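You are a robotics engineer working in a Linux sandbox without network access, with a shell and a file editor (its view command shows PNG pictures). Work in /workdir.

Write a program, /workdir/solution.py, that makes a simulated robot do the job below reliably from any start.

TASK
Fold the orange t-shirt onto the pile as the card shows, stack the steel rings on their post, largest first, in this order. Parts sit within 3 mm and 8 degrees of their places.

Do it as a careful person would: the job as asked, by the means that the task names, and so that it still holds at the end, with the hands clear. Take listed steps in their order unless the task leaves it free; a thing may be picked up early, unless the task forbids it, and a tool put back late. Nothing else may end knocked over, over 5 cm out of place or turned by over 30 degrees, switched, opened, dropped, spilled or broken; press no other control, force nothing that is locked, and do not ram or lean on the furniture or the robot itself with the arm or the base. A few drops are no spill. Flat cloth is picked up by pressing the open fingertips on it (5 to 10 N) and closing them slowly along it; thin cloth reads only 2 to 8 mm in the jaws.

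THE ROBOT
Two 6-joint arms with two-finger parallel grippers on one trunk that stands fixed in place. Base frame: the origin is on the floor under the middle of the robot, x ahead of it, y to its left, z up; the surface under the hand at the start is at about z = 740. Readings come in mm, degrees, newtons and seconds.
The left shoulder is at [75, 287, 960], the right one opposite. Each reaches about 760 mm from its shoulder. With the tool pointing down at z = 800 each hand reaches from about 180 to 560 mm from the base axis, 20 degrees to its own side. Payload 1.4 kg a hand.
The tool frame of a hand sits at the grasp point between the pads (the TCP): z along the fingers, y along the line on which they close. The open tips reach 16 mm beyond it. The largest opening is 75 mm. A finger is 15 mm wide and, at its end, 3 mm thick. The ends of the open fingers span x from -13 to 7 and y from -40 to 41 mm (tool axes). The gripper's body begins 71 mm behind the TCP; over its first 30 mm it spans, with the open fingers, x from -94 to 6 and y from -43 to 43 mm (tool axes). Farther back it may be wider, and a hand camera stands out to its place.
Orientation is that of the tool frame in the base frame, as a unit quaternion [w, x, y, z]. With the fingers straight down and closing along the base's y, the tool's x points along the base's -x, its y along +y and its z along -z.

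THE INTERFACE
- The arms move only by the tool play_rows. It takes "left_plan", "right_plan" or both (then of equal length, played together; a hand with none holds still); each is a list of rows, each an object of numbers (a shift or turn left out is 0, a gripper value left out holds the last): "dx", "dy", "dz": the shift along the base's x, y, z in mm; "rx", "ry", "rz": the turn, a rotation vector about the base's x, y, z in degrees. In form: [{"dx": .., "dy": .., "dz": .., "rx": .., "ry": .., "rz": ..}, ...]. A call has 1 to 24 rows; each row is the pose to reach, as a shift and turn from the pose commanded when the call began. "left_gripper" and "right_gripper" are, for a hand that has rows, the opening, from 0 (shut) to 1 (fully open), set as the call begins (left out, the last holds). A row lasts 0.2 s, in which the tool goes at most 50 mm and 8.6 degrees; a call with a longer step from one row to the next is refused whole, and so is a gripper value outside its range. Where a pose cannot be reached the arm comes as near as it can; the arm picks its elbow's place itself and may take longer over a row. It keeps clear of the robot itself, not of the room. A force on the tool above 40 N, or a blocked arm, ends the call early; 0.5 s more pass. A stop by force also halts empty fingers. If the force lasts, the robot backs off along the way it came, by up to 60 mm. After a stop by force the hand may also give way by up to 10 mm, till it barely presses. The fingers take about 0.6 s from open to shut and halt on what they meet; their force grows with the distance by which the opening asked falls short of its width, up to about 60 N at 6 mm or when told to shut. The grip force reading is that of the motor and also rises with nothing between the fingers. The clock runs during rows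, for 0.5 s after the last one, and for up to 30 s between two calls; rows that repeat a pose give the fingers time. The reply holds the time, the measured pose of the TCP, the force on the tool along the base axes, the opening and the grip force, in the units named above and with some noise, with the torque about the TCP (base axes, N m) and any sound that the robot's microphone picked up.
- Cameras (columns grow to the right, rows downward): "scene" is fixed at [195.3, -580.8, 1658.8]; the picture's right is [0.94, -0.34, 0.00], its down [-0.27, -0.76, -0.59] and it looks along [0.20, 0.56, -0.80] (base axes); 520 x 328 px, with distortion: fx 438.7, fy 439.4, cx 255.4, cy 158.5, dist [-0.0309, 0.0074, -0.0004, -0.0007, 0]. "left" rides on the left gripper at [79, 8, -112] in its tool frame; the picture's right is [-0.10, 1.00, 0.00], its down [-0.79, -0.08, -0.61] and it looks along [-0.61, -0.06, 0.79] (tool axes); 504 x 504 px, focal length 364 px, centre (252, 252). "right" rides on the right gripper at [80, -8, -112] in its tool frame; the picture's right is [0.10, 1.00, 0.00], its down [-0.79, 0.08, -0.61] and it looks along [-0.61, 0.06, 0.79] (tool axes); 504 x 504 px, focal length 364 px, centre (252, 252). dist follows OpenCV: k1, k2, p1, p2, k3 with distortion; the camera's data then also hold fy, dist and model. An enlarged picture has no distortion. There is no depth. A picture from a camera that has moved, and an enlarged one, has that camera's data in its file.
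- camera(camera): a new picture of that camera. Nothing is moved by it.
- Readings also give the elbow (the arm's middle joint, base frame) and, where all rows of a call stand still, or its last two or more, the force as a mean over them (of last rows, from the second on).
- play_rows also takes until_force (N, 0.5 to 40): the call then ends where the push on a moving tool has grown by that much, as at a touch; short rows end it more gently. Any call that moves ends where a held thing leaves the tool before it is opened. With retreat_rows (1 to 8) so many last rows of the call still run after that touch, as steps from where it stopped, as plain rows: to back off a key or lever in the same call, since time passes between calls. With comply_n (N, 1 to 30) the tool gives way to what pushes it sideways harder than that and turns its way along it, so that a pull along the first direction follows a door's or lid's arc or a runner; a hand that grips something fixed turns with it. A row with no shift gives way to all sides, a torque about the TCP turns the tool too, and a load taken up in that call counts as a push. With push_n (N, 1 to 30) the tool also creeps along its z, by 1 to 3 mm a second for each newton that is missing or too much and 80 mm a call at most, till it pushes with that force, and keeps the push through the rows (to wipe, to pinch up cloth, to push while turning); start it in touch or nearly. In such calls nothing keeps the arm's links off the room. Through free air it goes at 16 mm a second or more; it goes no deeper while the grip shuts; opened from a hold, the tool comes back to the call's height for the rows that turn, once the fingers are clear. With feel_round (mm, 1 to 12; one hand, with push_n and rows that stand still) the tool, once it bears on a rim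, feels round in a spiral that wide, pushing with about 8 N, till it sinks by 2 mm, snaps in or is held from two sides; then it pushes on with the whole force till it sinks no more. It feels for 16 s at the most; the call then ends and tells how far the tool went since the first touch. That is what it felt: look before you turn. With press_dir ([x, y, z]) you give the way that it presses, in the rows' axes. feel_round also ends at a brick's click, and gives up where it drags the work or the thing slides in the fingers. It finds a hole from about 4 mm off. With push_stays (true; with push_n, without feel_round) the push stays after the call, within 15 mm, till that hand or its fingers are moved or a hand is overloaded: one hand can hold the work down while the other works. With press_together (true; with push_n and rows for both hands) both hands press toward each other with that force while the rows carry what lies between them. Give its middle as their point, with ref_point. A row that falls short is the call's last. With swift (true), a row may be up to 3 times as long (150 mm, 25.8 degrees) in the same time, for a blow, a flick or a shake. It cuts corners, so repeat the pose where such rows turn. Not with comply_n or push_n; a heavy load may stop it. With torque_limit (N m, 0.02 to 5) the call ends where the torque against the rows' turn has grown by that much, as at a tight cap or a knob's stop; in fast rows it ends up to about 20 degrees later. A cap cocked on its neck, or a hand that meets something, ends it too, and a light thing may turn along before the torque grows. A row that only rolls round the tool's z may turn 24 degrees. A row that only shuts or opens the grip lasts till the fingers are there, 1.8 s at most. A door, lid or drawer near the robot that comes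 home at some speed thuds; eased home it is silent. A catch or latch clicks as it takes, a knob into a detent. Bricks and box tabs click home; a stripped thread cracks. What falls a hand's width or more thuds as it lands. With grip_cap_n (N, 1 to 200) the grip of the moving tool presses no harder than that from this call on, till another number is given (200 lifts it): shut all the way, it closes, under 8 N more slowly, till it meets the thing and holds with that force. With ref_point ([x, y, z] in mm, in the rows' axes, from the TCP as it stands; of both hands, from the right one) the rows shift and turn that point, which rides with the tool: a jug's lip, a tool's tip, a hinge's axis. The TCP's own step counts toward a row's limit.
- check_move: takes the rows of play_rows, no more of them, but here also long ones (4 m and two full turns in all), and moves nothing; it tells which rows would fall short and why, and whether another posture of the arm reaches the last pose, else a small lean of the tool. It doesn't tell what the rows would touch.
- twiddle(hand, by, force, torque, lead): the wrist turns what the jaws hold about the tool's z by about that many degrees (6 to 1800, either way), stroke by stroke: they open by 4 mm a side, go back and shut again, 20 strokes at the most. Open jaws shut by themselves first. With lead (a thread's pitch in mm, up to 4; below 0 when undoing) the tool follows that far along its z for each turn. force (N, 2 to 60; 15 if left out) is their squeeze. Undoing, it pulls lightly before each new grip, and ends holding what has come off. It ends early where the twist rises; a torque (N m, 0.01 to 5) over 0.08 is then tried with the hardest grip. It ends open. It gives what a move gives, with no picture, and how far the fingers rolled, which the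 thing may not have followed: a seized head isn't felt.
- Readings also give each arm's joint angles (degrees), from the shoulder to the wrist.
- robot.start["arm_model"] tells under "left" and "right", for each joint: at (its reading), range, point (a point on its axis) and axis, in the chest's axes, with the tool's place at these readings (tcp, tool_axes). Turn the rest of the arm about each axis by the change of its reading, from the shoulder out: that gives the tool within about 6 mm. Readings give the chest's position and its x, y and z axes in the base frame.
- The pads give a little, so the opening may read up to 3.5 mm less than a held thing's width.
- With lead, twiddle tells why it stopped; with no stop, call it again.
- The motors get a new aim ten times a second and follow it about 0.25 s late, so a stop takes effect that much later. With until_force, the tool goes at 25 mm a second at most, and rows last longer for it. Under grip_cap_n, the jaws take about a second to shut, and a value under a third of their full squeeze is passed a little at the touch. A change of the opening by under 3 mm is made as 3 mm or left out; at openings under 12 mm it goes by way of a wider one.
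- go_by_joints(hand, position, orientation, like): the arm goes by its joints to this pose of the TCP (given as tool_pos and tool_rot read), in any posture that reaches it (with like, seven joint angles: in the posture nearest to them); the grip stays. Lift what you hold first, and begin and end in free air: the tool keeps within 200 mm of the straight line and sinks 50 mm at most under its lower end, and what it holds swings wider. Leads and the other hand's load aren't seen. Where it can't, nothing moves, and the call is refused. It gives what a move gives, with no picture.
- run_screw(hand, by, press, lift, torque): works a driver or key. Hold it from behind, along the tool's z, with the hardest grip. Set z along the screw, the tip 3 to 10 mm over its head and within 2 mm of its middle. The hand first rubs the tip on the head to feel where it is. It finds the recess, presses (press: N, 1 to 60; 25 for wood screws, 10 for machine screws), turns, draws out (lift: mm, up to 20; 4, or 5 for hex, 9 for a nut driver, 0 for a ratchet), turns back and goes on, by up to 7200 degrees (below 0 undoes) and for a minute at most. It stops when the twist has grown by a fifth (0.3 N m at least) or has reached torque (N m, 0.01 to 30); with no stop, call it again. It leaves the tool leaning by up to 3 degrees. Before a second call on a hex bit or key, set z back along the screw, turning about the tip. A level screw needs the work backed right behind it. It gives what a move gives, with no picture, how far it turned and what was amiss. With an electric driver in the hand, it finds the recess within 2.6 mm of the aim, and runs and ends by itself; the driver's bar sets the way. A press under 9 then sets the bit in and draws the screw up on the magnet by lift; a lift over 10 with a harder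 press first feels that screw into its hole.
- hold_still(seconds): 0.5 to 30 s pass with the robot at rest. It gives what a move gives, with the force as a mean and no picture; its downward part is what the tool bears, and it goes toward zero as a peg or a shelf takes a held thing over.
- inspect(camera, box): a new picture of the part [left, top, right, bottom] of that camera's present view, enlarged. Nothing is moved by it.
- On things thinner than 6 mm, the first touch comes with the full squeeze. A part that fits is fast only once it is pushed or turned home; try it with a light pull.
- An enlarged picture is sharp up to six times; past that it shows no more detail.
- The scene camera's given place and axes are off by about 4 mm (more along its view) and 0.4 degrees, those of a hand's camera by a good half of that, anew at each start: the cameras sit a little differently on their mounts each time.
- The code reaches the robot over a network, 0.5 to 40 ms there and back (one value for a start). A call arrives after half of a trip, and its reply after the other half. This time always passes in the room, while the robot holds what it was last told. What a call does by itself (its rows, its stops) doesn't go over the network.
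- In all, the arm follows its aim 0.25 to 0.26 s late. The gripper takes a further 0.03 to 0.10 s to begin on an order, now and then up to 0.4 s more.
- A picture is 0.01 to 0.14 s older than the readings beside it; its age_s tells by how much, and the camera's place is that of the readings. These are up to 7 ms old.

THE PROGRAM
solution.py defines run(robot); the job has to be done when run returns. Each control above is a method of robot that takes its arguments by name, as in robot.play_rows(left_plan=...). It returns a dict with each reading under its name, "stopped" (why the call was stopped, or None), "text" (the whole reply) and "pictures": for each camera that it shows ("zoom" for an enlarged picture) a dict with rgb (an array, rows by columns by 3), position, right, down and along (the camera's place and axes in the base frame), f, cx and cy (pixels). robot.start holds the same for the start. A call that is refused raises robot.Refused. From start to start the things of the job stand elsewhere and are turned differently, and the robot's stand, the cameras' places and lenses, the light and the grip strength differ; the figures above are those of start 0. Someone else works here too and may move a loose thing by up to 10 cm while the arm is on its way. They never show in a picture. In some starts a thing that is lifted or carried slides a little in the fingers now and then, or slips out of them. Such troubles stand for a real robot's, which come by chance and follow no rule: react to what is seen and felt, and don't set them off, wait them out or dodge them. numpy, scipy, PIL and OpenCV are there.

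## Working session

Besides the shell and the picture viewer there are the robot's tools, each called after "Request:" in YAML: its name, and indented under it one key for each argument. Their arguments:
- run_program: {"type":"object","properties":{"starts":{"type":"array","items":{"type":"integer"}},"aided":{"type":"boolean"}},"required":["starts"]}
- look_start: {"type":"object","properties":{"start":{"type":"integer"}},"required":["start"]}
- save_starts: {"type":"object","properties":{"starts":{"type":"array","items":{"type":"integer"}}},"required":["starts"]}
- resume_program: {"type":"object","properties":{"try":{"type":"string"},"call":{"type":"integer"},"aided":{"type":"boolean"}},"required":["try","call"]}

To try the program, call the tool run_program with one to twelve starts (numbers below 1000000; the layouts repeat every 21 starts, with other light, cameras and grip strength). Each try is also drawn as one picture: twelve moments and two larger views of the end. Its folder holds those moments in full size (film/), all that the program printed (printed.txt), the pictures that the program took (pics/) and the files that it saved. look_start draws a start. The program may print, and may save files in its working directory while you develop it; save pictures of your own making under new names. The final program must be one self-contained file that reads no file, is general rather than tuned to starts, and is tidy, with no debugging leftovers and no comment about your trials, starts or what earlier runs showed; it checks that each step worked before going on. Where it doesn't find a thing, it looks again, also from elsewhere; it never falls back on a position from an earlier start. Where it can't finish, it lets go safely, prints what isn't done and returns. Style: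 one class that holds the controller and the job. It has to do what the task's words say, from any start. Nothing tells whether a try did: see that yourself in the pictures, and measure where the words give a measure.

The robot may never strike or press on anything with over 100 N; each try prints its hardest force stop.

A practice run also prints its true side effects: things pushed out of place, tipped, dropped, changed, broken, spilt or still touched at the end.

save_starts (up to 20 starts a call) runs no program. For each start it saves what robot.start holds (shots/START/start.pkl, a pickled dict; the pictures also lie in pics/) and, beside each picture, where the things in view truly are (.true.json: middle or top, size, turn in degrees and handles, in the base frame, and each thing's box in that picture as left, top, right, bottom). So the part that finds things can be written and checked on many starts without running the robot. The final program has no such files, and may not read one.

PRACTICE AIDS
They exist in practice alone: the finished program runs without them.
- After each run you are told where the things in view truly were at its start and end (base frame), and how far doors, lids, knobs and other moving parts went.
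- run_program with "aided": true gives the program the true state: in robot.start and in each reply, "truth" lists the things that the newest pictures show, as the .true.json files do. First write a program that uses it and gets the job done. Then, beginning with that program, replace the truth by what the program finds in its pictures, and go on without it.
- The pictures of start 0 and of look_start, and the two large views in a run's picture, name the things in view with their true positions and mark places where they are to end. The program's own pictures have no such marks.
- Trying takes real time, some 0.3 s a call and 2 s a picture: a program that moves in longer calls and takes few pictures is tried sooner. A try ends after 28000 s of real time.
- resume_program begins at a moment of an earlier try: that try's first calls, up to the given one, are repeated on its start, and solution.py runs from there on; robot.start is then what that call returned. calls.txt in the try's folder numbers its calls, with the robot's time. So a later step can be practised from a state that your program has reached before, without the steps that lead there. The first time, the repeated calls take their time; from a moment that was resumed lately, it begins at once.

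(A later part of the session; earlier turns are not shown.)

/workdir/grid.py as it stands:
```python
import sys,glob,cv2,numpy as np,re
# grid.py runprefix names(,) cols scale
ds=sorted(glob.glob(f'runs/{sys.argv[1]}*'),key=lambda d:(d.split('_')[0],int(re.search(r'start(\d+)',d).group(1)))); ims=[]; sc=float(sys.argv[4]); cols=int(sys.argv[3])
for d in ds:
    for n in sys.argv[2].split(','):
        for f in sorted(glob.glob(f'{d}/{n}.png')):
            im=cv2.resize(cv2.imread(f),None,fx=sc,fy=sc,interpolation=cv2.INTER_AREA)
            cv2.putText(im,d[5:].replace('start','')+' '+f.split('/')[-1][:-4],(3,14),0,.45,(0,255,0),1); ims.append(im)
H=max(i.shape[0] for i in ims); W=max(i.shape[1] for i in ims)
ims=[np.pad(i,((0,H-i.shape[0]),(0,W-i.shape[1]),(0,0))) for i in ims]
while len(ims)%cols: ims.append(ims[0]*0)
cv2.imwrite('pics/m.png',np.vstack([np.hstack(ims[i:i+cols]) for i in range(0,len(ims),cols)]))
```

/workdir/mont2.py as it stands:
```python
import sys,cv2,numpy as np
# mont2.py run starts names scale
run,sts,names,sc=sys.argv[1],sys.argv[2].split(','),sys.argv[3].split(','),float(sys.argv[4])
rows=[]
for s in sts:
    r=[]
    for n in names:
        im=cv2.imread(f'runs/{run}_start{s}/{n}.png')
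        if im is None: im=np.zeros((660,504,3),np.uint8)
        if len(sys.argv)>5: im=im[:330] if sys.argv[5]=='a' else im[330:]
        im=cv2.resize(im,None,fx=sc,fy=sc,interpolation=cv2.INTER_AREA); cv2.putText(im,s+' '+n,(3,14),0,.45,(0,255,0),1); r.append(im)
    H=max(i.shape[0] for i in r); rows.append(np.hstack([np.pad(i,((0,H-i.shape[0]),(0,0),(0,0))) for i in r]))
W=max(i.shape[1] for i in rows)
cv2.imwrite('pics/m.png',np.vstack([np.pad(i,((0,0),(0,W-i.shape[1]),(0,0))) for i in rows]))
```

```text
truly, parts that move: brown carton left bottom flap turns from 90 (shut) to 0 (open) degrees: 0 at the start, 0 to 0 on the way, 0 at the end; brown carton left wall turns from 90 (shut) to 0 (open) degrees: 2 at the start, 2 to 2 on the way, 2 at the end; brown carton front bottom flap turns from 90 (shut) to 0 (open) degrees: 0 at the start, 0 to 0 on the way, 0 at the end; brown carton left top flap turns from 90 (shut) to 0 (open) degrees: 0 at the start, 0 to 0 on the way, 0 at the end; brown carton front top flap turns from 90 (shut) to 0 (open) degrees: 0 at the start, 0 to 0 on the way, 0 at the end; brown carton back bottom flap turns from 90 (shut) to 0 (open) degrees: 0 at the start, 0 to 0 on the way, 0 at the end; brown carton back wall turns from 90 (shut) to 0 (open) degrees: 178 at the start, 178 to 178 on the way, 178 at the end

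start 2662: the program ran to its end; ended at 258 s after 172 calls; force stops 0; side effects: none; picture: runs/035_start2662/film.png
truly, at the start (base frame, mm): orange t-shirt middle [435.0, 258.0, 742.0], its own corners (two of the hem, then the upper outer ends) [[214.0, 78.0, 742.0], [194.0, 410.0, 742.0], [534.0, 517.0, 743.0], [566.0, 14.0, 743.0]], the middle of its top edge [637.0, 271.0, 742.0], 100% lying open; large ballast ring middle [538.0, -285.0, 746.0], turned -8.0 degrees; medium ballast ring middle [595.0, -79.0, 746.0], turned -169.0 degrees; small ballast ring middle [619.0, -290.0, 746.0], turned -112.0 degrees; tiny ballast ring middle [569.0, -182.0, 746.0], turned 118.0 degrees; probe box middle [230.0, -410.0, 755.0], turned -87.0 degrees; gauge block box middle [320.0, -410.0, 754.0], turned -94.0 degrees; brown carton left bottom flap middle [250.0, -610.0, 748.0], turned to 0.0 degrees (shut 90.0, open 0.0); brown carton left wall middle [335.0, -610.0, 748.0], turned to 2.0 degrees (shut 90.0, open 0.0); brown carton front bottom flap middle [246.0, -645.0, 742.0], turned to 0.0 degrees (shut 90.0, open 0.0); load cell box middle [410.0, -410.0, 760.0], turned -85.0 degrees; brown carton middle [335.0, -645.0, 742.0], turned -90.0 degrees; brown carton left top flap middle [420.0, -610.0, 748.0], turned to 0.0 degrees (shut 90.0, open 0.0); brown carton front top flap middle [424.0, -645.0, 742.0], turned to 0.0 degrees (shut 90.0, open 0.0); folded orange t-shirt middle [297.0, -204.0, 771.0], turned -89.0 degrees; folded orange t-shirt middle [307.0, -200.0, 750.0], turned -92.0 degrees
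truly, at the end (base frame, mm): orange t-shirt middle [306.0, -205.0, 794.0], its own corners (two of the hem, then the upper outer ends) [[422.0, -154.0, 795.0], [412.0, -246.0, 788.0], [331.0, -137.0, 791.0], [316.0, -265.0, 795.0]], the middle of its top edge [400.0, -197.0, 789.0], 25% lying open; large ballast ring middle [538.0, -285.0, 746.0], turned -8.0 degrees; medium ballast ring middle [595.0, -79.0, 746.0], turned -169.0 degrees; small ballast ring middle [619.0, -290.0, 746.0], turned -112.0 degrees; tiny ballast ring middle [569.0, -182.0, 746.0], turned 118.0 degrees; folded orange t-shirt middle [297.0, -204.0, 771.0], turned -89.0 degrees; folded orange t-shirt middle [307.0, -200.0, 750.0], turned -92.0 degrees; probe box middle [230.0, -410.0, 755.0], turned -87.0 degrees; gauge block box middle [320.0, -410.0, 754.0], turned -94.0 degrees; load cell box middle [410.0, -410.0, 760.0], turned -85.0 degrees; address label middle [560.0, -430.0, 815.0], turned -90.0 degrees; brown carton left bottom flap middle [250.0, -610.0, 748.0], turned to 0.0 degrees (shut 90.0, open 0.0); brown carton left wall middle [335.0, -610.0, 748.0], turned to 2.0 degrees (shut 90.0, open 0.0); brown carton left top flap middle [420.0, -610.0, 748.0], turned to 0.0 degrees (shut 90.0, open 0.0); brown carton front bottom flap middle [246.0, -645.0, 742.0], turned to 0.0 degrees (shut 90.0, open 0.0); label feeder middle [586.0, -430.0, 777.0], turned -90.0 degrees
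truly, parts that move: brown carton left bottom flap turns from 90 (shut) to 0 (open) degrees: 0 at the start, 0 to 0 on the way, 0 at the end; brown carton left wall turns from 90 (shut) to 0 (open) degrees: 2 at the start, 2 to 2 on the way, 2 at the end; brown carton front bottom flap turns from 90 (shut) to 0 (open) degrees: 0 at the start, 0 to 0 on the way, 0 at the end; brown carton left top flap turns from 90 (shut) to 0 (open) degrees: 0 at the start, 0 to 0 on the way, 0 at the end; brown carton front top flap turns from 90 (shut) to 0 (open) degrees: 0 at the start, 0 to 0 on the way, 0 at the end; brown carton back top flap turns from 90 (shut) to 0 (open) degrees: 0 at the start, 0 to 0 on the way, 0 at the end; brown carton back bottom flap turns from 90 (shut) to 0 (open) degrees: 0 at the start, 0 to 0 on the way, 0 at the end; brown carton back wall turns from 90 (shut) to 0 (open) degrees: 178 at the start, 178 to 178 on the way, 178 at the end

start 2685: the program ran to its end; ended at 244 s after 162 calls; force stops 0; side effects: none; picture: runs/035_start2685/film.png
truly, at the start (base frame, mm): orange t-shirt middle [429.0, 319.0, 742.0], its own corners (two of the hem, then the upper outer ends) [[205.0, 143.0, 742.0], [190.0, 476.0, 742.0], [533.0, 577.0, 743.0], [555.0, 72.0, 743.0]], the middle of its top edge [632.0, 328.0, 742.0], 100% lying open; large ballast ring middle [500.0, -172.0, 746.0], turned -149.0 degrees; medium ballast ring middle [581.0, -50.0, 746.0], turned 150.0 degrees; small ballast ring middle [587.0, -274.0, 746.0], turned 142.0 degrees; tiny ballast ring middle [490.0, 4.0, 746.0], turned -142.0 degrees; folded orange t-shirt middle [295.0, -117.0, 771.0], turned -96.0 degrees; folded orange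 t-shirt middle [305.0, -120.0, 750.0], turned -99.0 degrees; gauge block box middle [320.0, -360.0, 754.0], turned -94.0 degrees; load cell box middle [410.0, -360.0, 760.0], turned -85.0 degrees; address label middle [560.0, -380.0, 815.0], turned -90.0 degrees; label feeder middle [586.0, -380.0, 777.0], turned -90.0 degrees
truly, at the end (base frame, mm): orange t-shirt middle [301.0, -126.0, 794.0], its own corners (two of the hem, then the upper outer ends) [[414.0, -82.0, 800.0], [390.0, -196.0, 787.0], [349.0, -109.0, 788.0], [337.0, -133.0, 795.0]], the middle of its top edge [402.0, -131.0, 789.0], 26% lying open; large ballast ring middle [500.0, -172.0, 746.0], turned -149.0 degrees; medium ballast ring middle [581.0, -50.0, 746.0], turned 150.0 degrees; small ballast ring middle [587.0, -274.0, 746.0], turned 142.0 degrees; tiny ballast ring middle [490.0, 4.0, 746.0], turned -142.0 degrees; folded orange t-shirt middle [295.0, -117.0, 771.0], turned -96.0 degrees; folded orange t-shirt middle [305.0, -120.0, 750.0], turned -99.0 degrees; probe box middle [230.0, -360.0, 755.0], turned -87.0 degrees; gauge block box middle [320.0, -360.0, 754.0], turned -94.0 degrees; load cell box middle [410.0, -360.0, 760.0], turned -85.0 degrees; brown carton left bottom flap middle [250.0, -560.0, 748.0], turned to 0.0 degrees (shut 90.0, open 0.0); brown carton left wall middle [335.0, -560.0, 748.0], turned to 2.0 degrees (shut 90.0, open 0.0); address label middle [560.0, -380.0, 815.0], turned -90.0 degrees; brown carton front bottom flap middle [246.0, -595.0, 742.0], turned to 0.0 degrees (shut 90.0, open 0.0); brown carton left top flap middle [420.0, -560.0, 748.0], turned to 0.0 degrees (shut 90.0, open 0.0); brown carton middle [335.0, -595.0, 742.0], turned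 -90.0 degrees
truly, parts that move: brown carton left bottom flap turns from 90 (shut) to 0 (open) degrees: 0 at the start, 0 to 0 on the way, 0 at the end; brown carton front bottom flap turns from 90 (shut) to 0 (open) degrees: 0 at the start, 0 to 0 on the way, 0 at the end; brown carton left wall turns from 90 (shut) to 0 (open) degrees: 2 at the start, 2 to 2 on the way, 2 at the end; brown carton left top flap turns from 90 (shut) to 0 (open) degrees: 0 at the start, 0 to 0 on the way, 0 at the end; brown carton front top flap turns from 90 (shut) to 0 (open) degrees: 0 at the start, 0 to 0 on the way, 0 at the end

start 2707: the program ran to its end; ended at 242 s after 162 calls; force stops 0; side effects: none; picture: runs/035_start2707/film.png
truly, at the start (base frame, mm): orange t-shirt middle [415.0, 208.0, 742.0], its own corners (two of the hem, then the upper outer ends) [[191.0, 32.0, 742.0], [177.0, 365.0, 742.0], [519.0, 465.0, 743.0], [540.0, -39.0, 743.0]], the middle of its top edge [618.0, 217.0, 742.0], 100% lying open; large ballast ring middle [540.0, -295.0, 746.0], turned -19.0 degrees; medium ballast ring middle [658.0, -5.0, 746.0], turned -61.0 degrees; small ballast ring middle [620.0, -196.0, 746.0], turned 16.0 degrees; tiny ballast ring middle [490.0, -411.0, 746.0], turned -135.0 degrees; probe box middle [230.0, -460.0, 755.0], turned -87.0 degrees; gauge block box middle [320.0, -460.0, 754.0], turned -94.0 degrees; brown carton left bottom flap middle [250.0, -660.0, 748.0], turned to 0.0 degrees (shut 90.0, open 0.0); load cell box middle [410.0, -460.0, 760.0], turned -85.0 degrees; brown carton left wall middle [335.0, -660.0, 748.0], turned to 2.0 degrees (shut 90.0, open 0.0); brown carton front bottom flap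 middle [246.0, -695.0, 742.0], turned to 0.0 degrees (shut 90.0, open 0.0); brown carton middle [335.0, -695.0, 742.0], turned -90.0 degrees; folded orange t-shirt middle [305.0, -255.0, 771.0], turned -84.0 degrees; brown carton left top flap middle [420.0, -660.0, 748.0], turned to 0.0 degrees (shut 90.0, open 0.0); folded orange t-shirt middle [317.0, -246.0, 750.0], turned -86.0 degrees; brown carton front top flap middle [424.0, -695.0, 742.0], turned to 0.0 degrees (shut 90.0, open 0.0)
truly, at the end (base frame, mm): orange t-shirt middle [313.0, -258.0, 796.0], its own corners (two of the hem, then the upper outer ends) [[402.0, -187.0, 788.0], [416.0, -272.0, 802.0], [329.0, -223.0, 793.0], [344.0, -227.0, 799.0]], the middle of its top edge [362.0, -244.0, 811.0], 24% lying open; large ballast ring middle [540.0, -295.0, 746.0], turned -19.0 degrees; medium ballast ring middle [658.0, -5.0, 746.0], turned -61.0 degrees; small ballast ring middle [620.0, -196.0, 746.0], turned 16.0 degrees; tiny ballast ring middle [490.0, -411.0, 746.0], turned -135.0 degrees; folded orange t-shirt middle [305.0, -255.0, 771.0], turned -84.0 degrees; folded orange t-shirt middle [317.0, -246.0, 750.0], turned -86.0 degrees; probe box middle [230.0, -460.0, 755.0], turned -87.0 degrees; gauge block box middle [320.0, -460.0, 754.0], turned -94.0 degrees; load cell box middle [410.0, -460.0, 760.0], turned -85.0 degrees; address label middle [560.0, -480.0, 815.0], turned -90.0 degrees; brown carton left bottom flap middle [250.0, -660.0, 748.0], turned to 0.0 degrees (shut 90.0, open 0.0); brown carton left wall middle [335.0, -660.0, 748.0], turned to 2.0 degrees (shut 90.0, open 0.0); label feeder middle [586.0, -480.0, 777.0], turned -90.0 degrees; brown carton left top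 flap middle [420.0, -660.0, 748.0], turned to 0.0 degrees (shut 90.0, open 0.0); brown carton middle [335.0, -695.0, 742.0], turned -90.0 degrees
truly, parts that move: brown carton left bottom flap turns from 90 (shut) to 0 (open) degrees: 0 at the start, 0 to 0 on the way, 0 at the end; brown carton left wall turns from 90 (shut) to 0 (open) degrees: 2 at the start, 2 to 2 on the way, 2 at the end; brown carton front bottom flap turns from 90 (shut) to 0 (open) degrees: 0 at the start, 0 to 0 on the way, 0 at the end; brown carton left top flap turns from 90 (shut) to 0 (open) degrees: 0 at the start, 0 to 0 on the way, 0 at the end; brown carton front top flap turns from 90 (shut) to 0 (open) degrees: 0 at the start, 0 to 0 on the way, 0 at the end

start 2720: the program ran to its end; ended at 258 s after 168 calls; force stops 0; side effects: none; picture: runs/035_start2720/film.png
truly, at the start (base frame, mm): orange t-shirt middle [424.0, 228.0, 742.0], its own corners (two of the hem, then the upper outer ends) [[204.0, 46.0, 742.0], [182.0, 378.0, 742.0], [522.0, 487.0, 743.0], [555.0, -17.0, 743.0]], the middle of its top edge [626.0, 241.0, 742.0], 100% lying open; large ballast ring middle [491.0, -247.0, 746.0], turned -111.0 degrees; medium ballast ring middle [591.0, -194.0, 746.0], turned -174.0 degrees; small ballast ring middle [594.0, -305.0, 746.0], turned -123.0 degrees; tiny ballast ring middle [521.0, -316.0, 746.0], turned -101.0 degrees; probe box middle [230.0, -460.0, 755.0], turned -87.0 degrees; gauge block box middle [320.0, -460.0, 754.0], turned -94.0 degrees; brown carton left bottom flap middle [250.0, -660.0, 748.0], turned to 0.0 degrees (shut 90.0, open 0.0); load cell box middle [410.0, -460.0, 760.0], turned -85.0 degrees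; brown carton left wall middle [335.0, -660.0, 748.0], turned to 2.0 degrees (shut 90.0, open 0.0); brown carton front bottom flap middle [246.0, -695.0, 742.0], turned to 0.0 degrees (shut 90.0, open 0.0); brown carton middle [335.0, -695.0, 742.0], turned -90.0 degrees; folded orange t-shirt middle [293.0, -240.0, 771.0], turned -88.0 degrees; brown carton left top flap middle [420.0, -660.0, 748.0], turned to 0.0 degrees (shut 90.0, open 0.0); folded orange t-shirt middle [303.0, -235.0, 750.0], turned -90.0 degrees; brown carton front top flap middle [424.0, -695.0, 742.0], turned to 0.0 degrees (shut 90.0, open 0.0)
truly, at the end (base frame, mm): orange t-shirt middle [302.0, -240.0, 796.0], its own corners (two of the hem, then the upper outer ends) [[403.0, -180.0, 792.0], [403.0, -276.0, 787.0], [328.0, -197.0, 796.0], [318.0, -249.0, 792.0]], the middle of its top edge [394.0, -236.0, 790.0], 24% lying open; large ballast ring middle [491.0, -247.0, 746.0], turned -111.0 degrees; medium ballast ring middle [591.0, -194.0, 746.0], turned -174.0 degrees; small ballast ring middle [594.0, -305.0, 746.0], turned -123.0 degrees; tiny ballast ring middle [521.0, -316.0, 746.0], turned -101.0 degrees; folded orange t-shirt middle [293.0, -240.0, 771.0], turned -88.0 degrees; folded orange t-shirt middle [303.0, -235.0, 750.0], turned -90.0 degrees; probe box middle [230.0, -460.0, 755.0], turned -87.0 degrees; gauge block box middle [320.0, -460.0, 754.0], turned -94.0 degrees; load cell box middle [410.0, -460.0, 760.0], turned -85.0 degrees; address label middle [560.0, -480.0, 815.0], turned -90.0 degrees; brown carton left bottom flap middle [250.0, -660.0, 748.0], turned to 0.0 degrees (shut 90.0, open 0.0); brown carton left wall middle [335.0, -660.0, 748.0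], turned to 2.0 degrees (shut 90.0, open 0.0); label feeder middle [586.0, -480.0, 777.0], turned -90.0 degrees; brown carton left top flap middle [420.0, -660.0, 748.0], turned to 0.0 degrees (shut 90.0, open 0.0)
truly, parts that move: brown carton left bottom flap turns from 90 (shut) to 0 (open) degrees: 0 at the start, 0 to 0 on the way, 0 at the end; brown carton left wall turns from 90 (shut) to 0 (open) degrees: 2 at the start, 2 to 2 on the way, 2 at the end; brown carton front bottom flap turns from 90 (shut) to 0 (open) degrees: 0 at the start, 0 to 0 on the way, 0 at the end; brown carton left top flap turns from 90 (shut) to 0 (open) degrees: 0 at the start, 0 to 0 on the way, 0 at the end; brown carton front top flap turns from 90 (shut) to 0 (open) degrees: 0 at the start, 0 to 0 on the way, 0 at the end

start 2735: the program ran to its end; ended at 240 s after 163 calls; force stops 0; side effects: none; picture: runs/035_start2735/film.png
truly, at the start (base frame, mm): orange t-shirt middle [458.0, 316.0, 742.0], its own corners (two of the hem, then the upper outer ends) [[232.0, 142.0, 742.0], [221.0, 475.0, 742.0], [565.0, 572.0, 743.0], [581.0, 68.0, 743.0]], the middle of its top edge [661.0, 323.0, 742.0], 100% lying open; large ballast ring middle [480.0, -180.0, 746.0], turned -90.0 degrees; medium ballast ring middle [602.0, -74.0, 746.0], turned 22.0 degrees; small ballast ring middle [553.0, -213.0, 746.0], turned 129.0 degrees; tiny ballast ring middle [671.0, -269.0, 746.0], turned 53.0 degrees; brown carton left bottom flap middle [250.0, -560.0, 748.0], turned to 0.0 degrees (shut 90.0, open 0.0); probe box middle [230.0, -360.0, 755.0], turned -87.0 degrees; brown carton left wall middle [335.0, -560.0, 748.0], turned to 2.0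 degrees (shut 90.0, open 0.0); folded orange t-shirt middle [285.0, -98.0, 771.0], turned -88.0 degrees; gauge block box middle [320.0, -360.0, 754.0], turned -94.0 degrees; brown carton front bottom flap middle [246.0, -595.0, 742.0], turned to 0.0 degrees (shut 90.0, open 0.0); folded orange t-shirt middle [295.0, -94.0, 750.0], turned -91.0 degrees; brown carton middle [335.0, -595.0, 742.0], turned -90.0 degrees; load cell box middle [410.0, -360.0, 760.0], turned -85.0 degrees; brown carton left top flap middle [420.0, -560.0, 748.0], turned to 0.0 degrees (shut 90.0, open 0.0); brown carton front top flap middle [424.0, -595.0, 742.0], turned to 0.0 degrees (shut 90.0, open 0.0)
truly, at the end (base frame, mm): orange t-shirt middle [300.0, -100.0, 796.0], its own corners (two of the hem, then the upper outer ends) [[407.0, -46.0, 802.0], [390.0, -140.0, 789.0], [321.0, -29.0, 794.0], [312.0, -169.0, 805.0]], the middle of its top edge [390.0, -99.0, 810.0], 23% lying open; large ballast ring middle [480.0, -180.0, 746.0], turned -90.0 degrees; medium ballast ring middle [602.0, -74.0, 746.0], turned 22.0 degrees; small ballast ring middle [553.0, -213.0, 746.0], turned 129.0 degrees; tiny ballast ring middle [671.0, -269.0, 746.0], turned 53.0 degrees; folded orange t-shirt middle [285.0, -98.0, 771.0], turned -88.0 degrees; folded orange t-shirt middle [295.0, -94.0, 750.0], turned -91.0 degrees; probe box middle [230.0, -360.0, 755.0], turned -87.0 degrees; gauge block box middle [320.0, -360.0, 754.0], turned -94.0 degrees; load cell box middle [410.0, -360.0, 760.0], turned -85.0 degrees; brown carton left bottom flap middle [250.0, -560.0, 748.0], turned to 0.0 degrees (shut 90.0, open 0.0); brown carton left wall middle [335.0, -560.0, 748.0], turned to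 2.0 degrees (shut 90.0, open 0.0); address label middle [560.0, -380.0, 815.0], turned -90.0 degrees; brown carton front bottom flap middle [246.0, -595.0, 742.0], turned to 0.0 degrees (shut 90.0, open 0.0); brown carton left top flap middle [420.0, -560.0, 748.0], turned to 0.0 degrees (shut 90.0, open 0.0); brown carton middle [335.0, -595.0, 742.0], turned -90.0 degrees
truly, parts that move: brown carton left bottom flap turns from 90 (shut) to 0 (open) degrees: 0 at the start, 0 to 0 on the way, 0 at the end; brown carton left wall turns from 90 (shut) to 0 (open) degrees: 2 at the start, 2 to 2 on the way, 2 at the end; brown carton front bottom flap turns from 90 (shut) to 0 (open) degrees: 0 at the start, 0 to 0 on the way, 0 at the end; brown carton left top flap turns from 90 (shut) to 0 (open) degrees: 0 at the start, 0 to 0 on the way, 0 at the end; brown carton front top flap turns from 90 (shut) to 0 (open) degrees: 0 at the start, 0 to 0 on the way, 0 at the end; brown carton back bottom flap turns from 90 (shut) to 0 (open) degrees: 0 at the start, 0 to 0 on the way, 0 at the end

start 2751: the program ran to its end; ended at 252 s after 167 calls; force stops 0; side effects: none; picture: runs/035_start2751/film.png
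truly, at the start (base frame, mm): orange t-shirt middle [415.0, 296.0, 742.0], its own corners (two of the hem, then the upper outer ends) [[185.0, 127.0, 742.0], [182.0, 460.0, 742.0], [527.0, 550.0, 743.0], [533.0, 45.0, 743.0]], the middle of its top edge [618.0, 298.0, 742.0], 100% lying open; large ballast ring middle [538.0, -168.0, 746.0], turned -92.0 degrees; medium ballast ring middle [569.0, -41.0, 746.0], turned -77.0 degrees; small ballast ring middle [487.0, -257.0, 746.0], turned 135.0 degrees; tiny ballast ring middle [605.0, -239.0, 746.0], turned 64.0 degrees; brown carton left bottom flap middle [250.0, -560.0, 748.0], turned to 0.0 degrees (shut 90.0, open 0.0); probe box middle [230.0, -360.0, 755.0], turned -87.0 degrees; brown carton left wall middle [335.0, -560.0, 748.0], turned to 2.0 degrees (shut 90.0, open 0.0); gauge block box middle [320.0, -360.0, 754.0], turned -94.0 degrees; brown carton front bottom flap middle [246.0, -595.0, 742.0], turned to 0.0 degrees (shut 90.0, open 0.0); brown carton middle [335.0, -595.0, 742.0], turned -90.0 degrees; load cell box middle [410.0, -360.0, 760.0], turned -85.0 degrees; folded orange t-shirt middle [288.0, -175.0, 771.0], turned -87.0 degrees; brown carton left top flap middle [420.0, -560.0, 748.0], turned to 0.0 degrees (shut 90.0, open 0.0); folded orange t-shirt middle [299.0, -170.0, 750.0], turned -90.0 degrees; brown carton front top flap middle [424.0, -595.0, 742.0], turned to 0.0 degrees (shut 90.0, open 0.0)
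truly, at the end (base frame, mm): orange t-shirt middle [304.0, -168.0, 794.0], its own corners (two of the hem, then the upper outer ends) [[412.0, -116.0, 790.0], [407.0, -212.0, 793.0], [307.0, -110.0, 791.0], [339.0, -182.0, 791.0]], the middle of its top edge [401.0, -164.0, 789.0], 24% lying open; large ballast ring middle [538.0, -168.0, 746.0], turned -92.0 degrees; medium ballast ring middle [569.0, -41.0, 746.0], turned -77.0 degrees; small ballast ring middle [487.0, -257.0, 746.0], turned 135.0 degrees; tiny ballast ring middle [605.0, -239.0, 746.0], turned 64.0 degrees; probe box middle [230.0, -360.0, 755.0], turned -87.0 degrees; gauge block box middle [320.0, -360.0, 754.0], turned -94.0 degrees; folded orange t-shirt middle [288.0, -175.0, 771.0], turned -87.0 degrees; folded orange t-shirt middle [299.0, -170.0, 750.0], turned -90.0 degrees; load cell box middle [410.0, -360.0, 760.0], turned -85.0 degrees; brown carton left bottom flap middle [250.0, -560.0, 748.0], turned to 0.0 degrees (shut 90.0, open 0.0); brown carton left wall middle [335.0, -560.0, 748.0], turned to 2.0 degrees (shut 90.0, open 0.0); address label middle [560.0, -380.0, 815.0], turned -90.0 degrees; brown carton front bottom flap middle [246.0, -595.0, 742.0], turned to 0.0 degrees (shut 90.0, open 0.0); brown carton left top flap middle [420.0, -560.0, 748.0], turned to 0.0 degrees (shut 90.0, open 0.0); brown carton middle [335.0, -595.0, 742.0], turned -90.0 degrees
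truly, parts that move: brown carton left bottom flap turns from 90 (shut) to 0 (open) degrees: 0 at the start, 0 to 0 on the way, 0 at the end; brown carton left wall turns from 90 (shut) to 0 (open) degrees: 2 at the start, 2 to 2 on the way, 2 at the end; brown carton front bottom flap turns from 90 (shut) to 0 (open) degrees: 0 at the start, 0 to 0 on the way, 0 at the end; brown carton left top flap turns from 90 (shut) to 0 (open) degrees: 0 at the start, 0 to 0 on the way, 0 at the end; brown carton front top flap turns from 90 (shut) to 0 (open) degrees: 0 at the start, 0 to 0 on the way, 0 at the end; brown carton back bottom flap turns from 90 (shut) to 0 (open) degrees: 0 at the start, 0 to 0 on the way, 0 at the end; brown carton back wall turns from 90 (shut) to 0 (open) degrees: 178 at the start, 178 to 178 on the way, 178 at the end
```

```bash
cd /workdir && python3 st.py 035 short,dip,end,bulge; grep -c behind.*True runs/035_start*/log.txt | tr '\n' ' '; grep STOP runs/035_start*/log.txt | cut -c10-150; python3 grid.py 035 res0 4 1
```

```text
2524 cuffs R  69 L  54 top27 | hem R -19 L -31 | len 226 w 173 | pinched hem 80 80 neck 65 | hang z 254 255 n 230 cuffs 197 190 | fold -82 -81 far 115 119 v -89 -61 75 88 hem 110 93 neck 100,9 top 43
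     {'short': 62, 'dip': 18, 'end': 62, 'bulge': 1.6}
2548 cuffs R  58 L   6 top43 | hem R -31 L -50 | len 230 w 173 | pinched hem 86 73 neck 73 | hang z 262 270 n 235 cuffs 211 203 | fold -86 -81 far 105 112 v -72 -64 94 95 hem 107 108 neck 106,18 top 40
     {'short': 70, 'dip': 18, 'end': 62, 'bulge': 1.6}
2572 cuffs R  33 L  17 top53 | hem R -37 L -47 | len 227 w 164 | pinched hem 97 83 neck 73 | hang z 273 267 n 253 cuffs 232 226 | fold -74 -70 far 124 130 v -69 -54 92 92 hem 125 107 neck 103,21 top 38
     {'short': 62, 'dip': 4, 'end': 62, 'bulge': 1.6}
2595 cuffs R  75 L  63 top27 | hem R -10 L -21 | len 219 w 175 | pinched hem 84 69 neck 63 | hang z 246 251 n 222 cuffs 183 194 | fold -91 -84 far 106 122 v -83 -67 95 96 hem 117 107 neck 84,10 top 38
     {'short': 70, 'dip': 4, 'end': 62, 'bulge': 1.6}
2618 cuffs R  57 L  20 top42 | hem R -22 L  -7 | len 222 w 190 | pinched hem 78 90 neck 60 | hang z 281 241 n 252 cuffs 170 197 | fold -87 -65 far 119 143 v -114 -65 64 69 hem 123 135 neck 81,-28 top 44
     {'short': 62, 'dip': 18, 'end': 70, 'bulge': 1.6}
2640 cuffs R  60 L  65 top27 | hem R  -7 L -26 | len 220 w 178 | pinched hem 84 75 neck 67 | hang z 248 275 n 236 cuffs 204 207 | fold -68 -65 far 129 130 v -94 -79 76 81 hem 138 123 neck 108,0 top 35
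     {'short': 70, 'dip': 18, 'end': 70, 'bulge': 1.6}
2662 cuffs R  71 L  58 top24 | hem R -11 L -23 | len 221 w 181 | pinched hem 85 76 neck 65 | hang z 255 276 n 228 cuffs 203 201 | fold -90 -71 far 118 122 v -85 -82 85 85 hem 125 114 neck 103,5 top 38
     {'short': 62, 'dip': 18, 'end': 62, 'bulge': 1.3}
2685 cuffs R  14 L  10 top41 | hem R -32 L -35 | len 233 w 177 | pinched hem 80 84 neck 69 | hang z 271 275 n 252 cuffs 234 226 | fold -87 -83 far 107 114 v -99 -97 78 84 hem 114 102 neck 107,-2 top 32
     {'short': 70, 'dip': 18, 'end': 62, 'bulge': 1.3}
2707 cuffs R -10 L   3 top46 | hem R -39 L -34 | len 226 w 178 | pinched hem 85 77 neck 66 | hang z 249 261 n 228 cuffs 209 219 | fold -88 -72 far 101 122 v -102 -63 68 83 hem 103 108 neck 57,4 top 44
     {'short': 62, 'dip': 4, 'end': 62, 'bulge': 1.3}
2720 cuffs R  14 L  22 top41 | hem R -37 L -32 | len 228 w 181 | pinched hem 79 67 neck 59 | hang z 270 279 n 240 cuffs 222 209 | fold -82 -71 far 117 117 v -73 -73 84 86 hem 112 108 neck 101,0 top 35
     {'short': 70, 'dip': 4, 'end': 62, 'bulge': 1.3}
2735 cuffs R  75 L  28 top39 | hem R -10 L -34 | len 219 w 170 | pinched hem 78 71 neck 63 | hang z 261 261 n 236 cuffs 210 198 | fold -73 -68 far 113 120 v -82 -76 73 74 hem 123 103 neck 104,-4 top 40
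     {'short': 62, 'dip': 18, 'end': 70, 'bulge': 1.3}
2751 cuffs R  13 L  60 top26 | hem R -30 L -25 | len 226 w 176 | pinched hem 87 69 neck 72 | hang z 273 276 n 245 cuffs 195 231 | fold -76 -74 far 122 127 v -78 -57 83 90 hem 126 116 neck 113,5 top 36
     {'short': 70, 'dip': 18, 'end': 70, 'bulge': 1.3}
runs/035_start2524/log.txt:0 runs/035_start2548/log.txt:0 runs/035_start2572/log.txt:0 runs/035_start2595/log.txt:0 runs/035_start2618/log.txt:0 runs/035_start2640/log.txt:0 runs/035_start2662/log.txt:0 runs/035_start2685/log.txt:0 runs/035_start2707/log.txt:0 runs/035_start2720/log.txt:0 runs/035_start2735/log.txt:0 runs/035_start2751/log.txt:0 start2595/log.txt:  corner [20.  48.7]  corner [ -5.  -49.7]STOP 122 stopped in row 1 (right hand): the force on the tool passed its limit at
start2618/log.txt:  corner [ 9. 60.]  corner [  3. -61.]STOP 115 stopped in row 3 (left hand): the force on the tool passed its limit at 40 N
start2618/log.txt:STOP 123 stopped in row 1 (left hand): the force on the tool passed its limit at 42 N (the readings are from after the stop
start2618/log.txt:STOP 124 stopped in row 2 (left hand): the force on the tool passed its limit at 44 N (the readings are from after the stop
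start2685/log.txt:  corner [ 2.  68.4]  corner [ 17.  -65.4]STOP 117 stopped in row 1 (left hand): the held thing left the tool; the commande
```

View /workdir/pics/m.png

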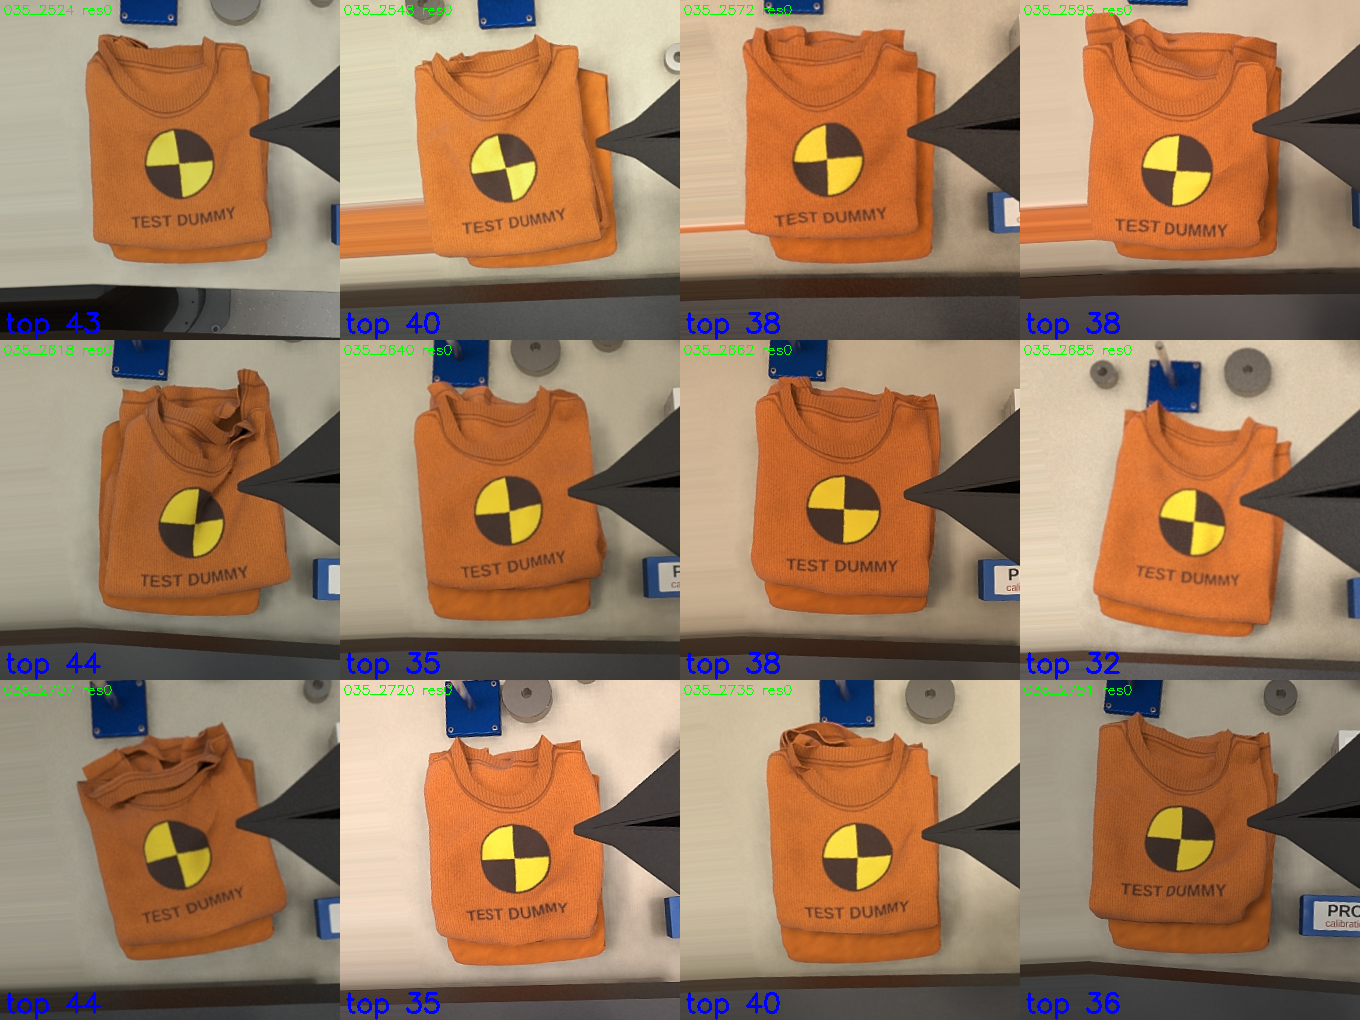

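```bash
cd /workdir && python3 grid.py 035 side 3 0.9
```

```text
(no output)
```

View /workdir/pics/m.png

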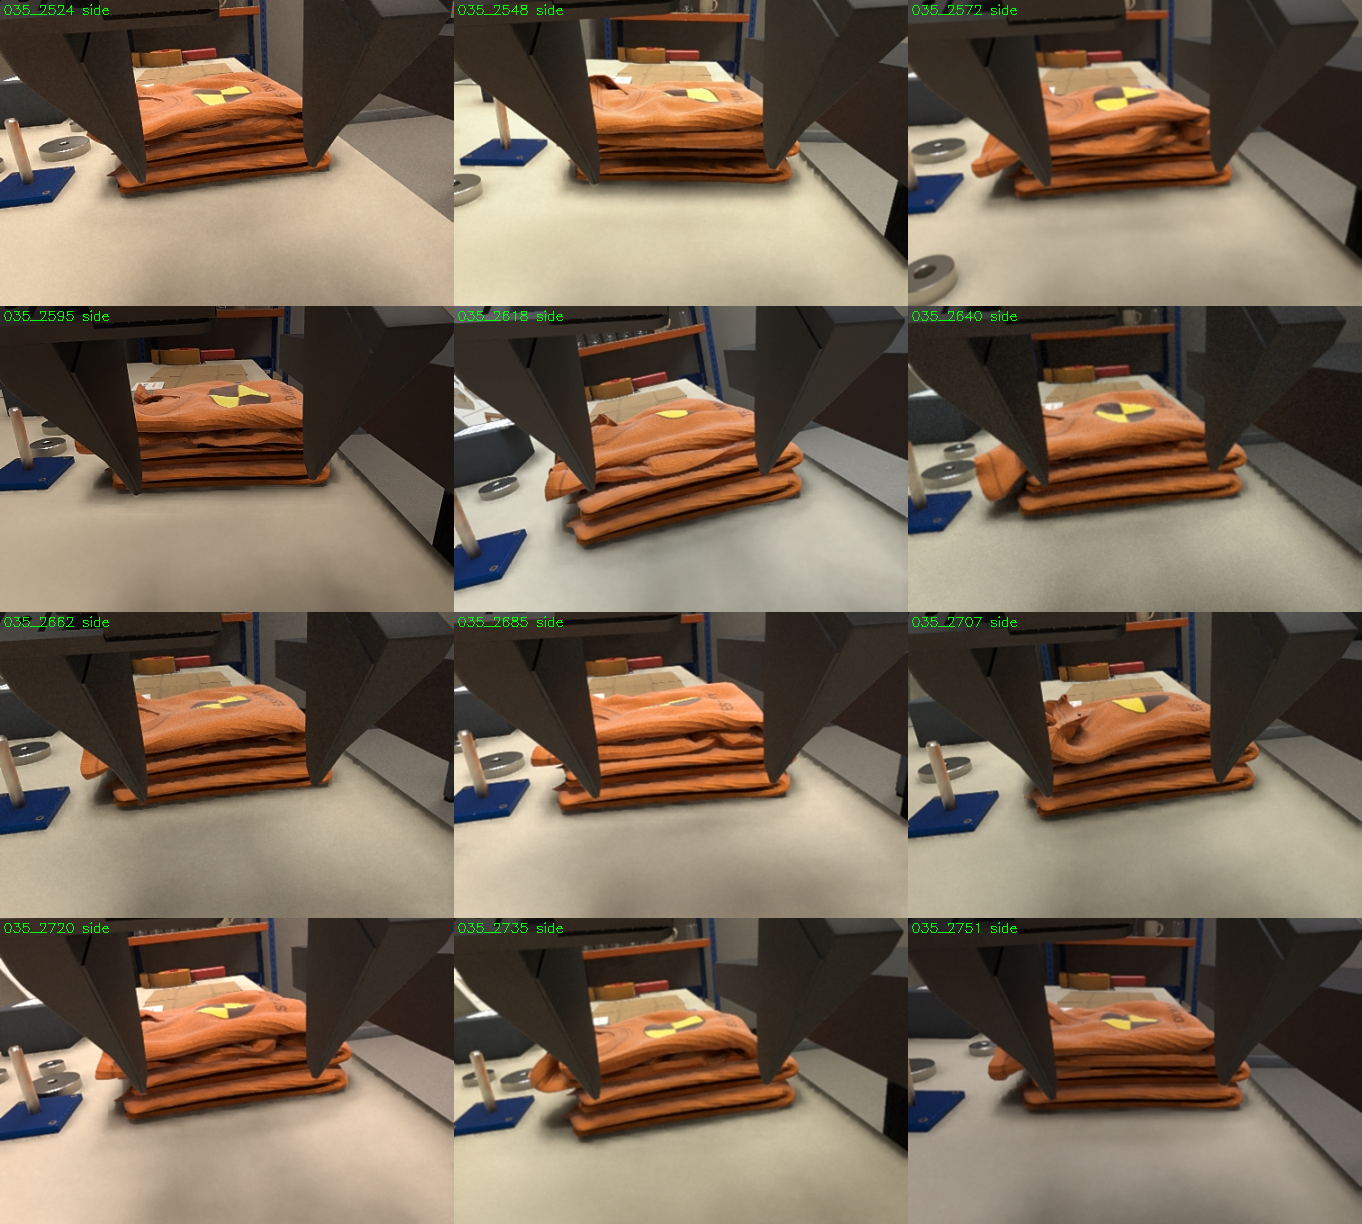

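```bash
cd /workdir && python3 mont2.py 035 2618,2707,2735,2524 tp,t0,tl,t2,t3 0.54; for s in 2618 2707; do sed -n '/CHECK turn/,$p' runs/035_start$s/log.txt | cut -c1-250; done; grep -h patted runs/035_start*/log.txt | awk '{print $1,$3}' | paste - - | tr '\n' ';'
```

```text
CHECK turn 106
  turn (array([272.3, 186.8,   3.6]), np.float64(221.97865707401752), np.float64(95.044988391988))
  corner [ 9. 60.]  corner [  3. -61.]STOP 115 stopped in row 3 (left hand): the force on the tool passed its limit at 40 N (the readings are from after the stop); the commanded pose is now the measured one
  [115] down [0.0, 0.0] t=184.8 rt=1077 | [311.4 250.8 747.5] e[0. 0. 0.] z[ 0.2 -0.5] Fz5.8 o69.9 | [324.4 130.  759.3] e[0. 0. 0.] z[0.2 0.5] Fz4.6 o69.9
  [119] down [0.0, 0.0] t=190.2 rt=1166 | [309.  251.6 746.9] e[-14.6   1.4   2.6] z[ 0.2 -0.5] Fz27.2 o69.7 | [324.8 129.5 759.4] e[-0.4  0.5  0.2] z[0.2 0.5] Fz6.2 o69.7
STOP 123 stopped in row 1 (left hand): the force on the tool passed its limit at 42 N (the readings are from after the stop); the commanded pose is now the measured one
STOP 124 stopped in row 2 (left hand): the force on the tool passed its limit at 44 N (the readings are from after the stop); the commanded pose is now the measured one
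  [125] shut t=194.9 rt=1269 | [350.8 252.9 740.6] e[-7.   0.6  0.9] z[ 0.2 -0.5] Fz5.2 o4.4 | [363.9 130.2 755.4] e[ 4.5 -1.   1.1] z[0.2 0.5] Fz6.9 o7.8
  held {'left': array([82.6, 61. , -2.3]), 'right': array([ 87.9, -62.3,  10.1])} [[78, 54, 34], [90, -79, 4], [139, 47, 15], [132, -69, 6], [60, -30, 8]] top 48.0
  [128] carried t=196.6 rt=1368 | [352.1 253.8 809.8] e[-19.6  -2.4   0.1] z[ 0.1 -0.5] Fz-1.1 o4.4 | [381.4 126.8 820.1] e[-3.6 -2.7 -2. ] z[0.1 0.5] Fz-2.0 o7.5
  lifted [[79, 57, 100], [105, -84, 66], [133, 44, 23], [139, -72, 37], [80, -35, 77]] top 108.0
  behind left False
  behind right False
  [133] carried t=199.6 rt=1486 | [380.  255.4 983.3] e[-0.1 -1.4 -3.2] z[ 0.3 -0.5] Fz-1.8 o4.4 | [389.3 129.  980.8] e[ 1.2 -0.7 -5.6] z[0.3 0.5] Fz-2.5 o7.5
  [134] carried t=204.6 rt=1566 | [ 160.3 -127.9  985.7] e[ 2.8  1.  -0.8] z[ 0.1 -0.6] Fz-1.9 o4.4 | [ 153.5 -254.3  988.6] e[-1.1 -0.4  0.8] z[0.2 0.3] Fz1.4 o7.5
  hang [[-141, 61, 281], [-139, -63, 241], [-127, 42, 170], [-120, -58, 197], [-170, -26, 252]] top 288.0
  [137] carried t=209.9 rt=1643 | [ 364.8 -137.7  810.6] e[ 5.5 -0.9  2.6] z[-0.4 -0.6] Fz1.4 o4.4 | [ 353.7 -263.7  808. ] e[-0.6  0.4  0. ] z[-0.4  0.4] Fz1.0 o7.3
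  [137] laid t=209.9 rt=1643 | [ 364.8 -137.7  810.6] e[ 5.5 -0.9  2.6] z[-0.4 -0.6] Fz1.4 o4.4 | [ 353.7 -263.7  808. ] e[-0.6  0.4  0. ] z[-0.4  0.4] Fz1.0 o7.3
  laid [[82, 51, 96], [60, -73, 65], [-10, 42, 58], [21, -68, 56], [59, -33, 96]] top 113.0
  freed [[119, 29, 65], [132, -59, 76], [-11, 43, 58], [20, -68, 56], [75, -33, 89]] top 96.0
  unpatted top 54.0 [[-83, 71], [-64, -114], [144, -67], [112, 69]] neck [75, -33, 89]
  [150] down [0.0, 0.0] t=225.8 rt=1765 | [ 346.1 -200.   788.9] e[-0.7  0.1 -0.7] z[-0.  0.] Fz7.1 o74.6
  [157] down [0.0, 0.0] t=233.8 rt=1845 | [ 286.4 -198.4  789.5] e[-0.4 -0.7  2.2] z[-0. -0.] Fz9.7 o74.6
  [164] down [0.0, 0.0] t=241.7 rt=1906 | [ 226.  -195.4  789.6] e[-1.  -0.   1.2] z[-0.  0.] Fz9.8 o74.6
  patted top 44.0 [[-87, 69], [-65, -114], [143, -65], [119, 64]] neck [81, -28, 72]
RESULT rect [[-87, 69], [-65, -114], [143, -65], [119, 64]] own [[123, 29, 54], [135, -58, 74], [-13, 43, 52], [19, -68, 55], [81, -28, 72]] top 86.0 pile [ 290. -202.    1.]
CHECK turn 100
  turn (array([292.7, 232.4,  -8.1]), np.float64(225.7748751594744), np.float64(88.77271004721051))
  corner [-1.  51.8]  corner [ -9.  -44.8]  [108] down [0.0, 0.0] t=176.1 rt=973 | [342.6 277.7 752.8] e[-2.2  0.4 -1.1] z[ 0.1 -0.5] Fz10.7 o70.1 | [320.9 179.4 757.2] e[-2.3 -3.4  1.6] z[0.2 0.4] Fz10.0 o69.7
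  corner [-3.  53.8]  corner [ 12.  -50.8]  [116] shut t=180.7 rt=1067 | [390.4 272.7 751. ] e[11.8  0.3  3.3] z[ 0.1 -0.5] Fz6.7 o7.6 | [365.2 177.8 756.7] e[ 8.1 -0.2  3.3] z[0.3 0.5] Fz7.0 o8.4
  held {'left': array([91.1, 53.7,  3.5]), 'right': array([ 79.5, -43.8,   8. ])} [[85, 66, 33], [77, -34, 30], [102, 26, 10], [91, 16, 10], [66, 4, 2]] top 44.0
  [119] carried t=182.4 rt=1119 | [410.3 272.7 817.1] e[-1.2  1.   1.5] z[ 0.1 -0.5] Fz-1.7 o7.4 | [387.5 175.3 823.9] e[1.8 2.5 4. ] z[0.2 0.5] Fz-0.7 o8.3
  lifted [[105, 69, 98], [98, -35, 95], [118, 30, 62], [113, 18, 67], [91, 3, 64]] top 109.0
  behind left False
  behind right False
  [124] carried t=185.3 rt=1181 | [410.1 271.  982.9] e[-1.3 -0.7 -5.5] z[ 0.2 -0.5] Fz-1.0 o7.4 | [397.1 171.6 989.9] e[0.  0.5 1.5] z[0.4 0.5] Fz0.1 o8.3
  [125] carried t=191.0 rt=1264 | [ 159.6 -207.6  974.4] e[ -5.6  15.2 -14. ] z[ 0.2 -0.6] Fz-3.9 o7.4 | [ 185.9 -324.7  993. ] e[-2.5 -3.1  0.1] z[0.2 0. ] Fz2.9 o8.1
  hang [[-143, 75, 249], [-134, -34, 261], [-130, 25, 209], [-127, 19, 219], [-148, 0, 228]] top 284.0
  [128] carried t=196.6 rt=1391 | [ 357.3 -193.9  811.1] e[ 0.7 -2.6  3.1] z[-0.2 -0.7] Fz1.0 o7.4 | [ 375.9 -291.9  806.2] e[ 2.8 -0.5 -1.8] z[-0.5  0.2] Fz1.4 o7.8
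  [128] laid t=196.6 rt=1391 | [ 357.3 -193.9  811.1] e[ 0.7 -2.6  3.1] z[-0.2 -0.7] Fz1.0 o7.4 | [ 375.9 -291.9  806.2] e[ 2.8 -0.5 -1.8] z[-0.5  0.2] Fz1.4 o7.8
  laid [[63, 68, 82], [76, -28, 85], [30, 25, 56], [43, 20, 61], [38, 0, 75]] top 99.0
  freed [[100, 57, 51], [106, -29, 64], [29, 28, 58], [41, 22, 62], [56, 5, 76]] top 96.0
  unpatted top 54.0 [[-86, 69], [-71, -102], [120, -59], [100, 83]] neck [56, 5, 76]
  [141] down [0.0, 0.0] t=212.5 rt=1538 | [ 361.6 -241.   790.7] e[-1.3  0.6  0.4] z[-0.  0.] Fz7.9 o74.5
  [148] down [0.0, 0.0] t=220.5 rt=1626 | [ 302.8 -250.9  789.1] e[-0.9  0.5  2.1] z[-0.  0.] Fz8.3 o74.5
  [155] down [0.0, 0.0] t=228.4 rt=1714 | [ 244.6 -261.6  789.3] e[ 0.1 -0.5  1.6] z[-0.  0.] Fz10.7 o74.6
  patted top 44.0 [[-88, 68], [-72, -102], [122, -63], [101, 83]] neck [57, 4, 71]
RESULT rect [[-88, 68], [-72, -102], [122, -63], [101, 83]] own [[103, 57, 48], [108, -28, 62], [27, 29, 53], [41, 23, 59], [57, 4, 71]] top 86.0 pile [ 305. -255.    6.]
unpatted 50.0	patted 43.0;unpatted 59.0	patted 39.0;unpatted 42.0	patted 38.0;unpatted 41.0	patted 38.0;unpatted 54.0	patted 44.0;unpatted 42.0	patted 35.0;unpatted 40.0	patted 38.0;unpatted 34.0	patted 32.0;unpatted 54.0	patted 44.0;unpatted 45.0	patted 35.0;unpatted 54.0	patted 40.0;unpatted 50.0	patted 36.0;
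```

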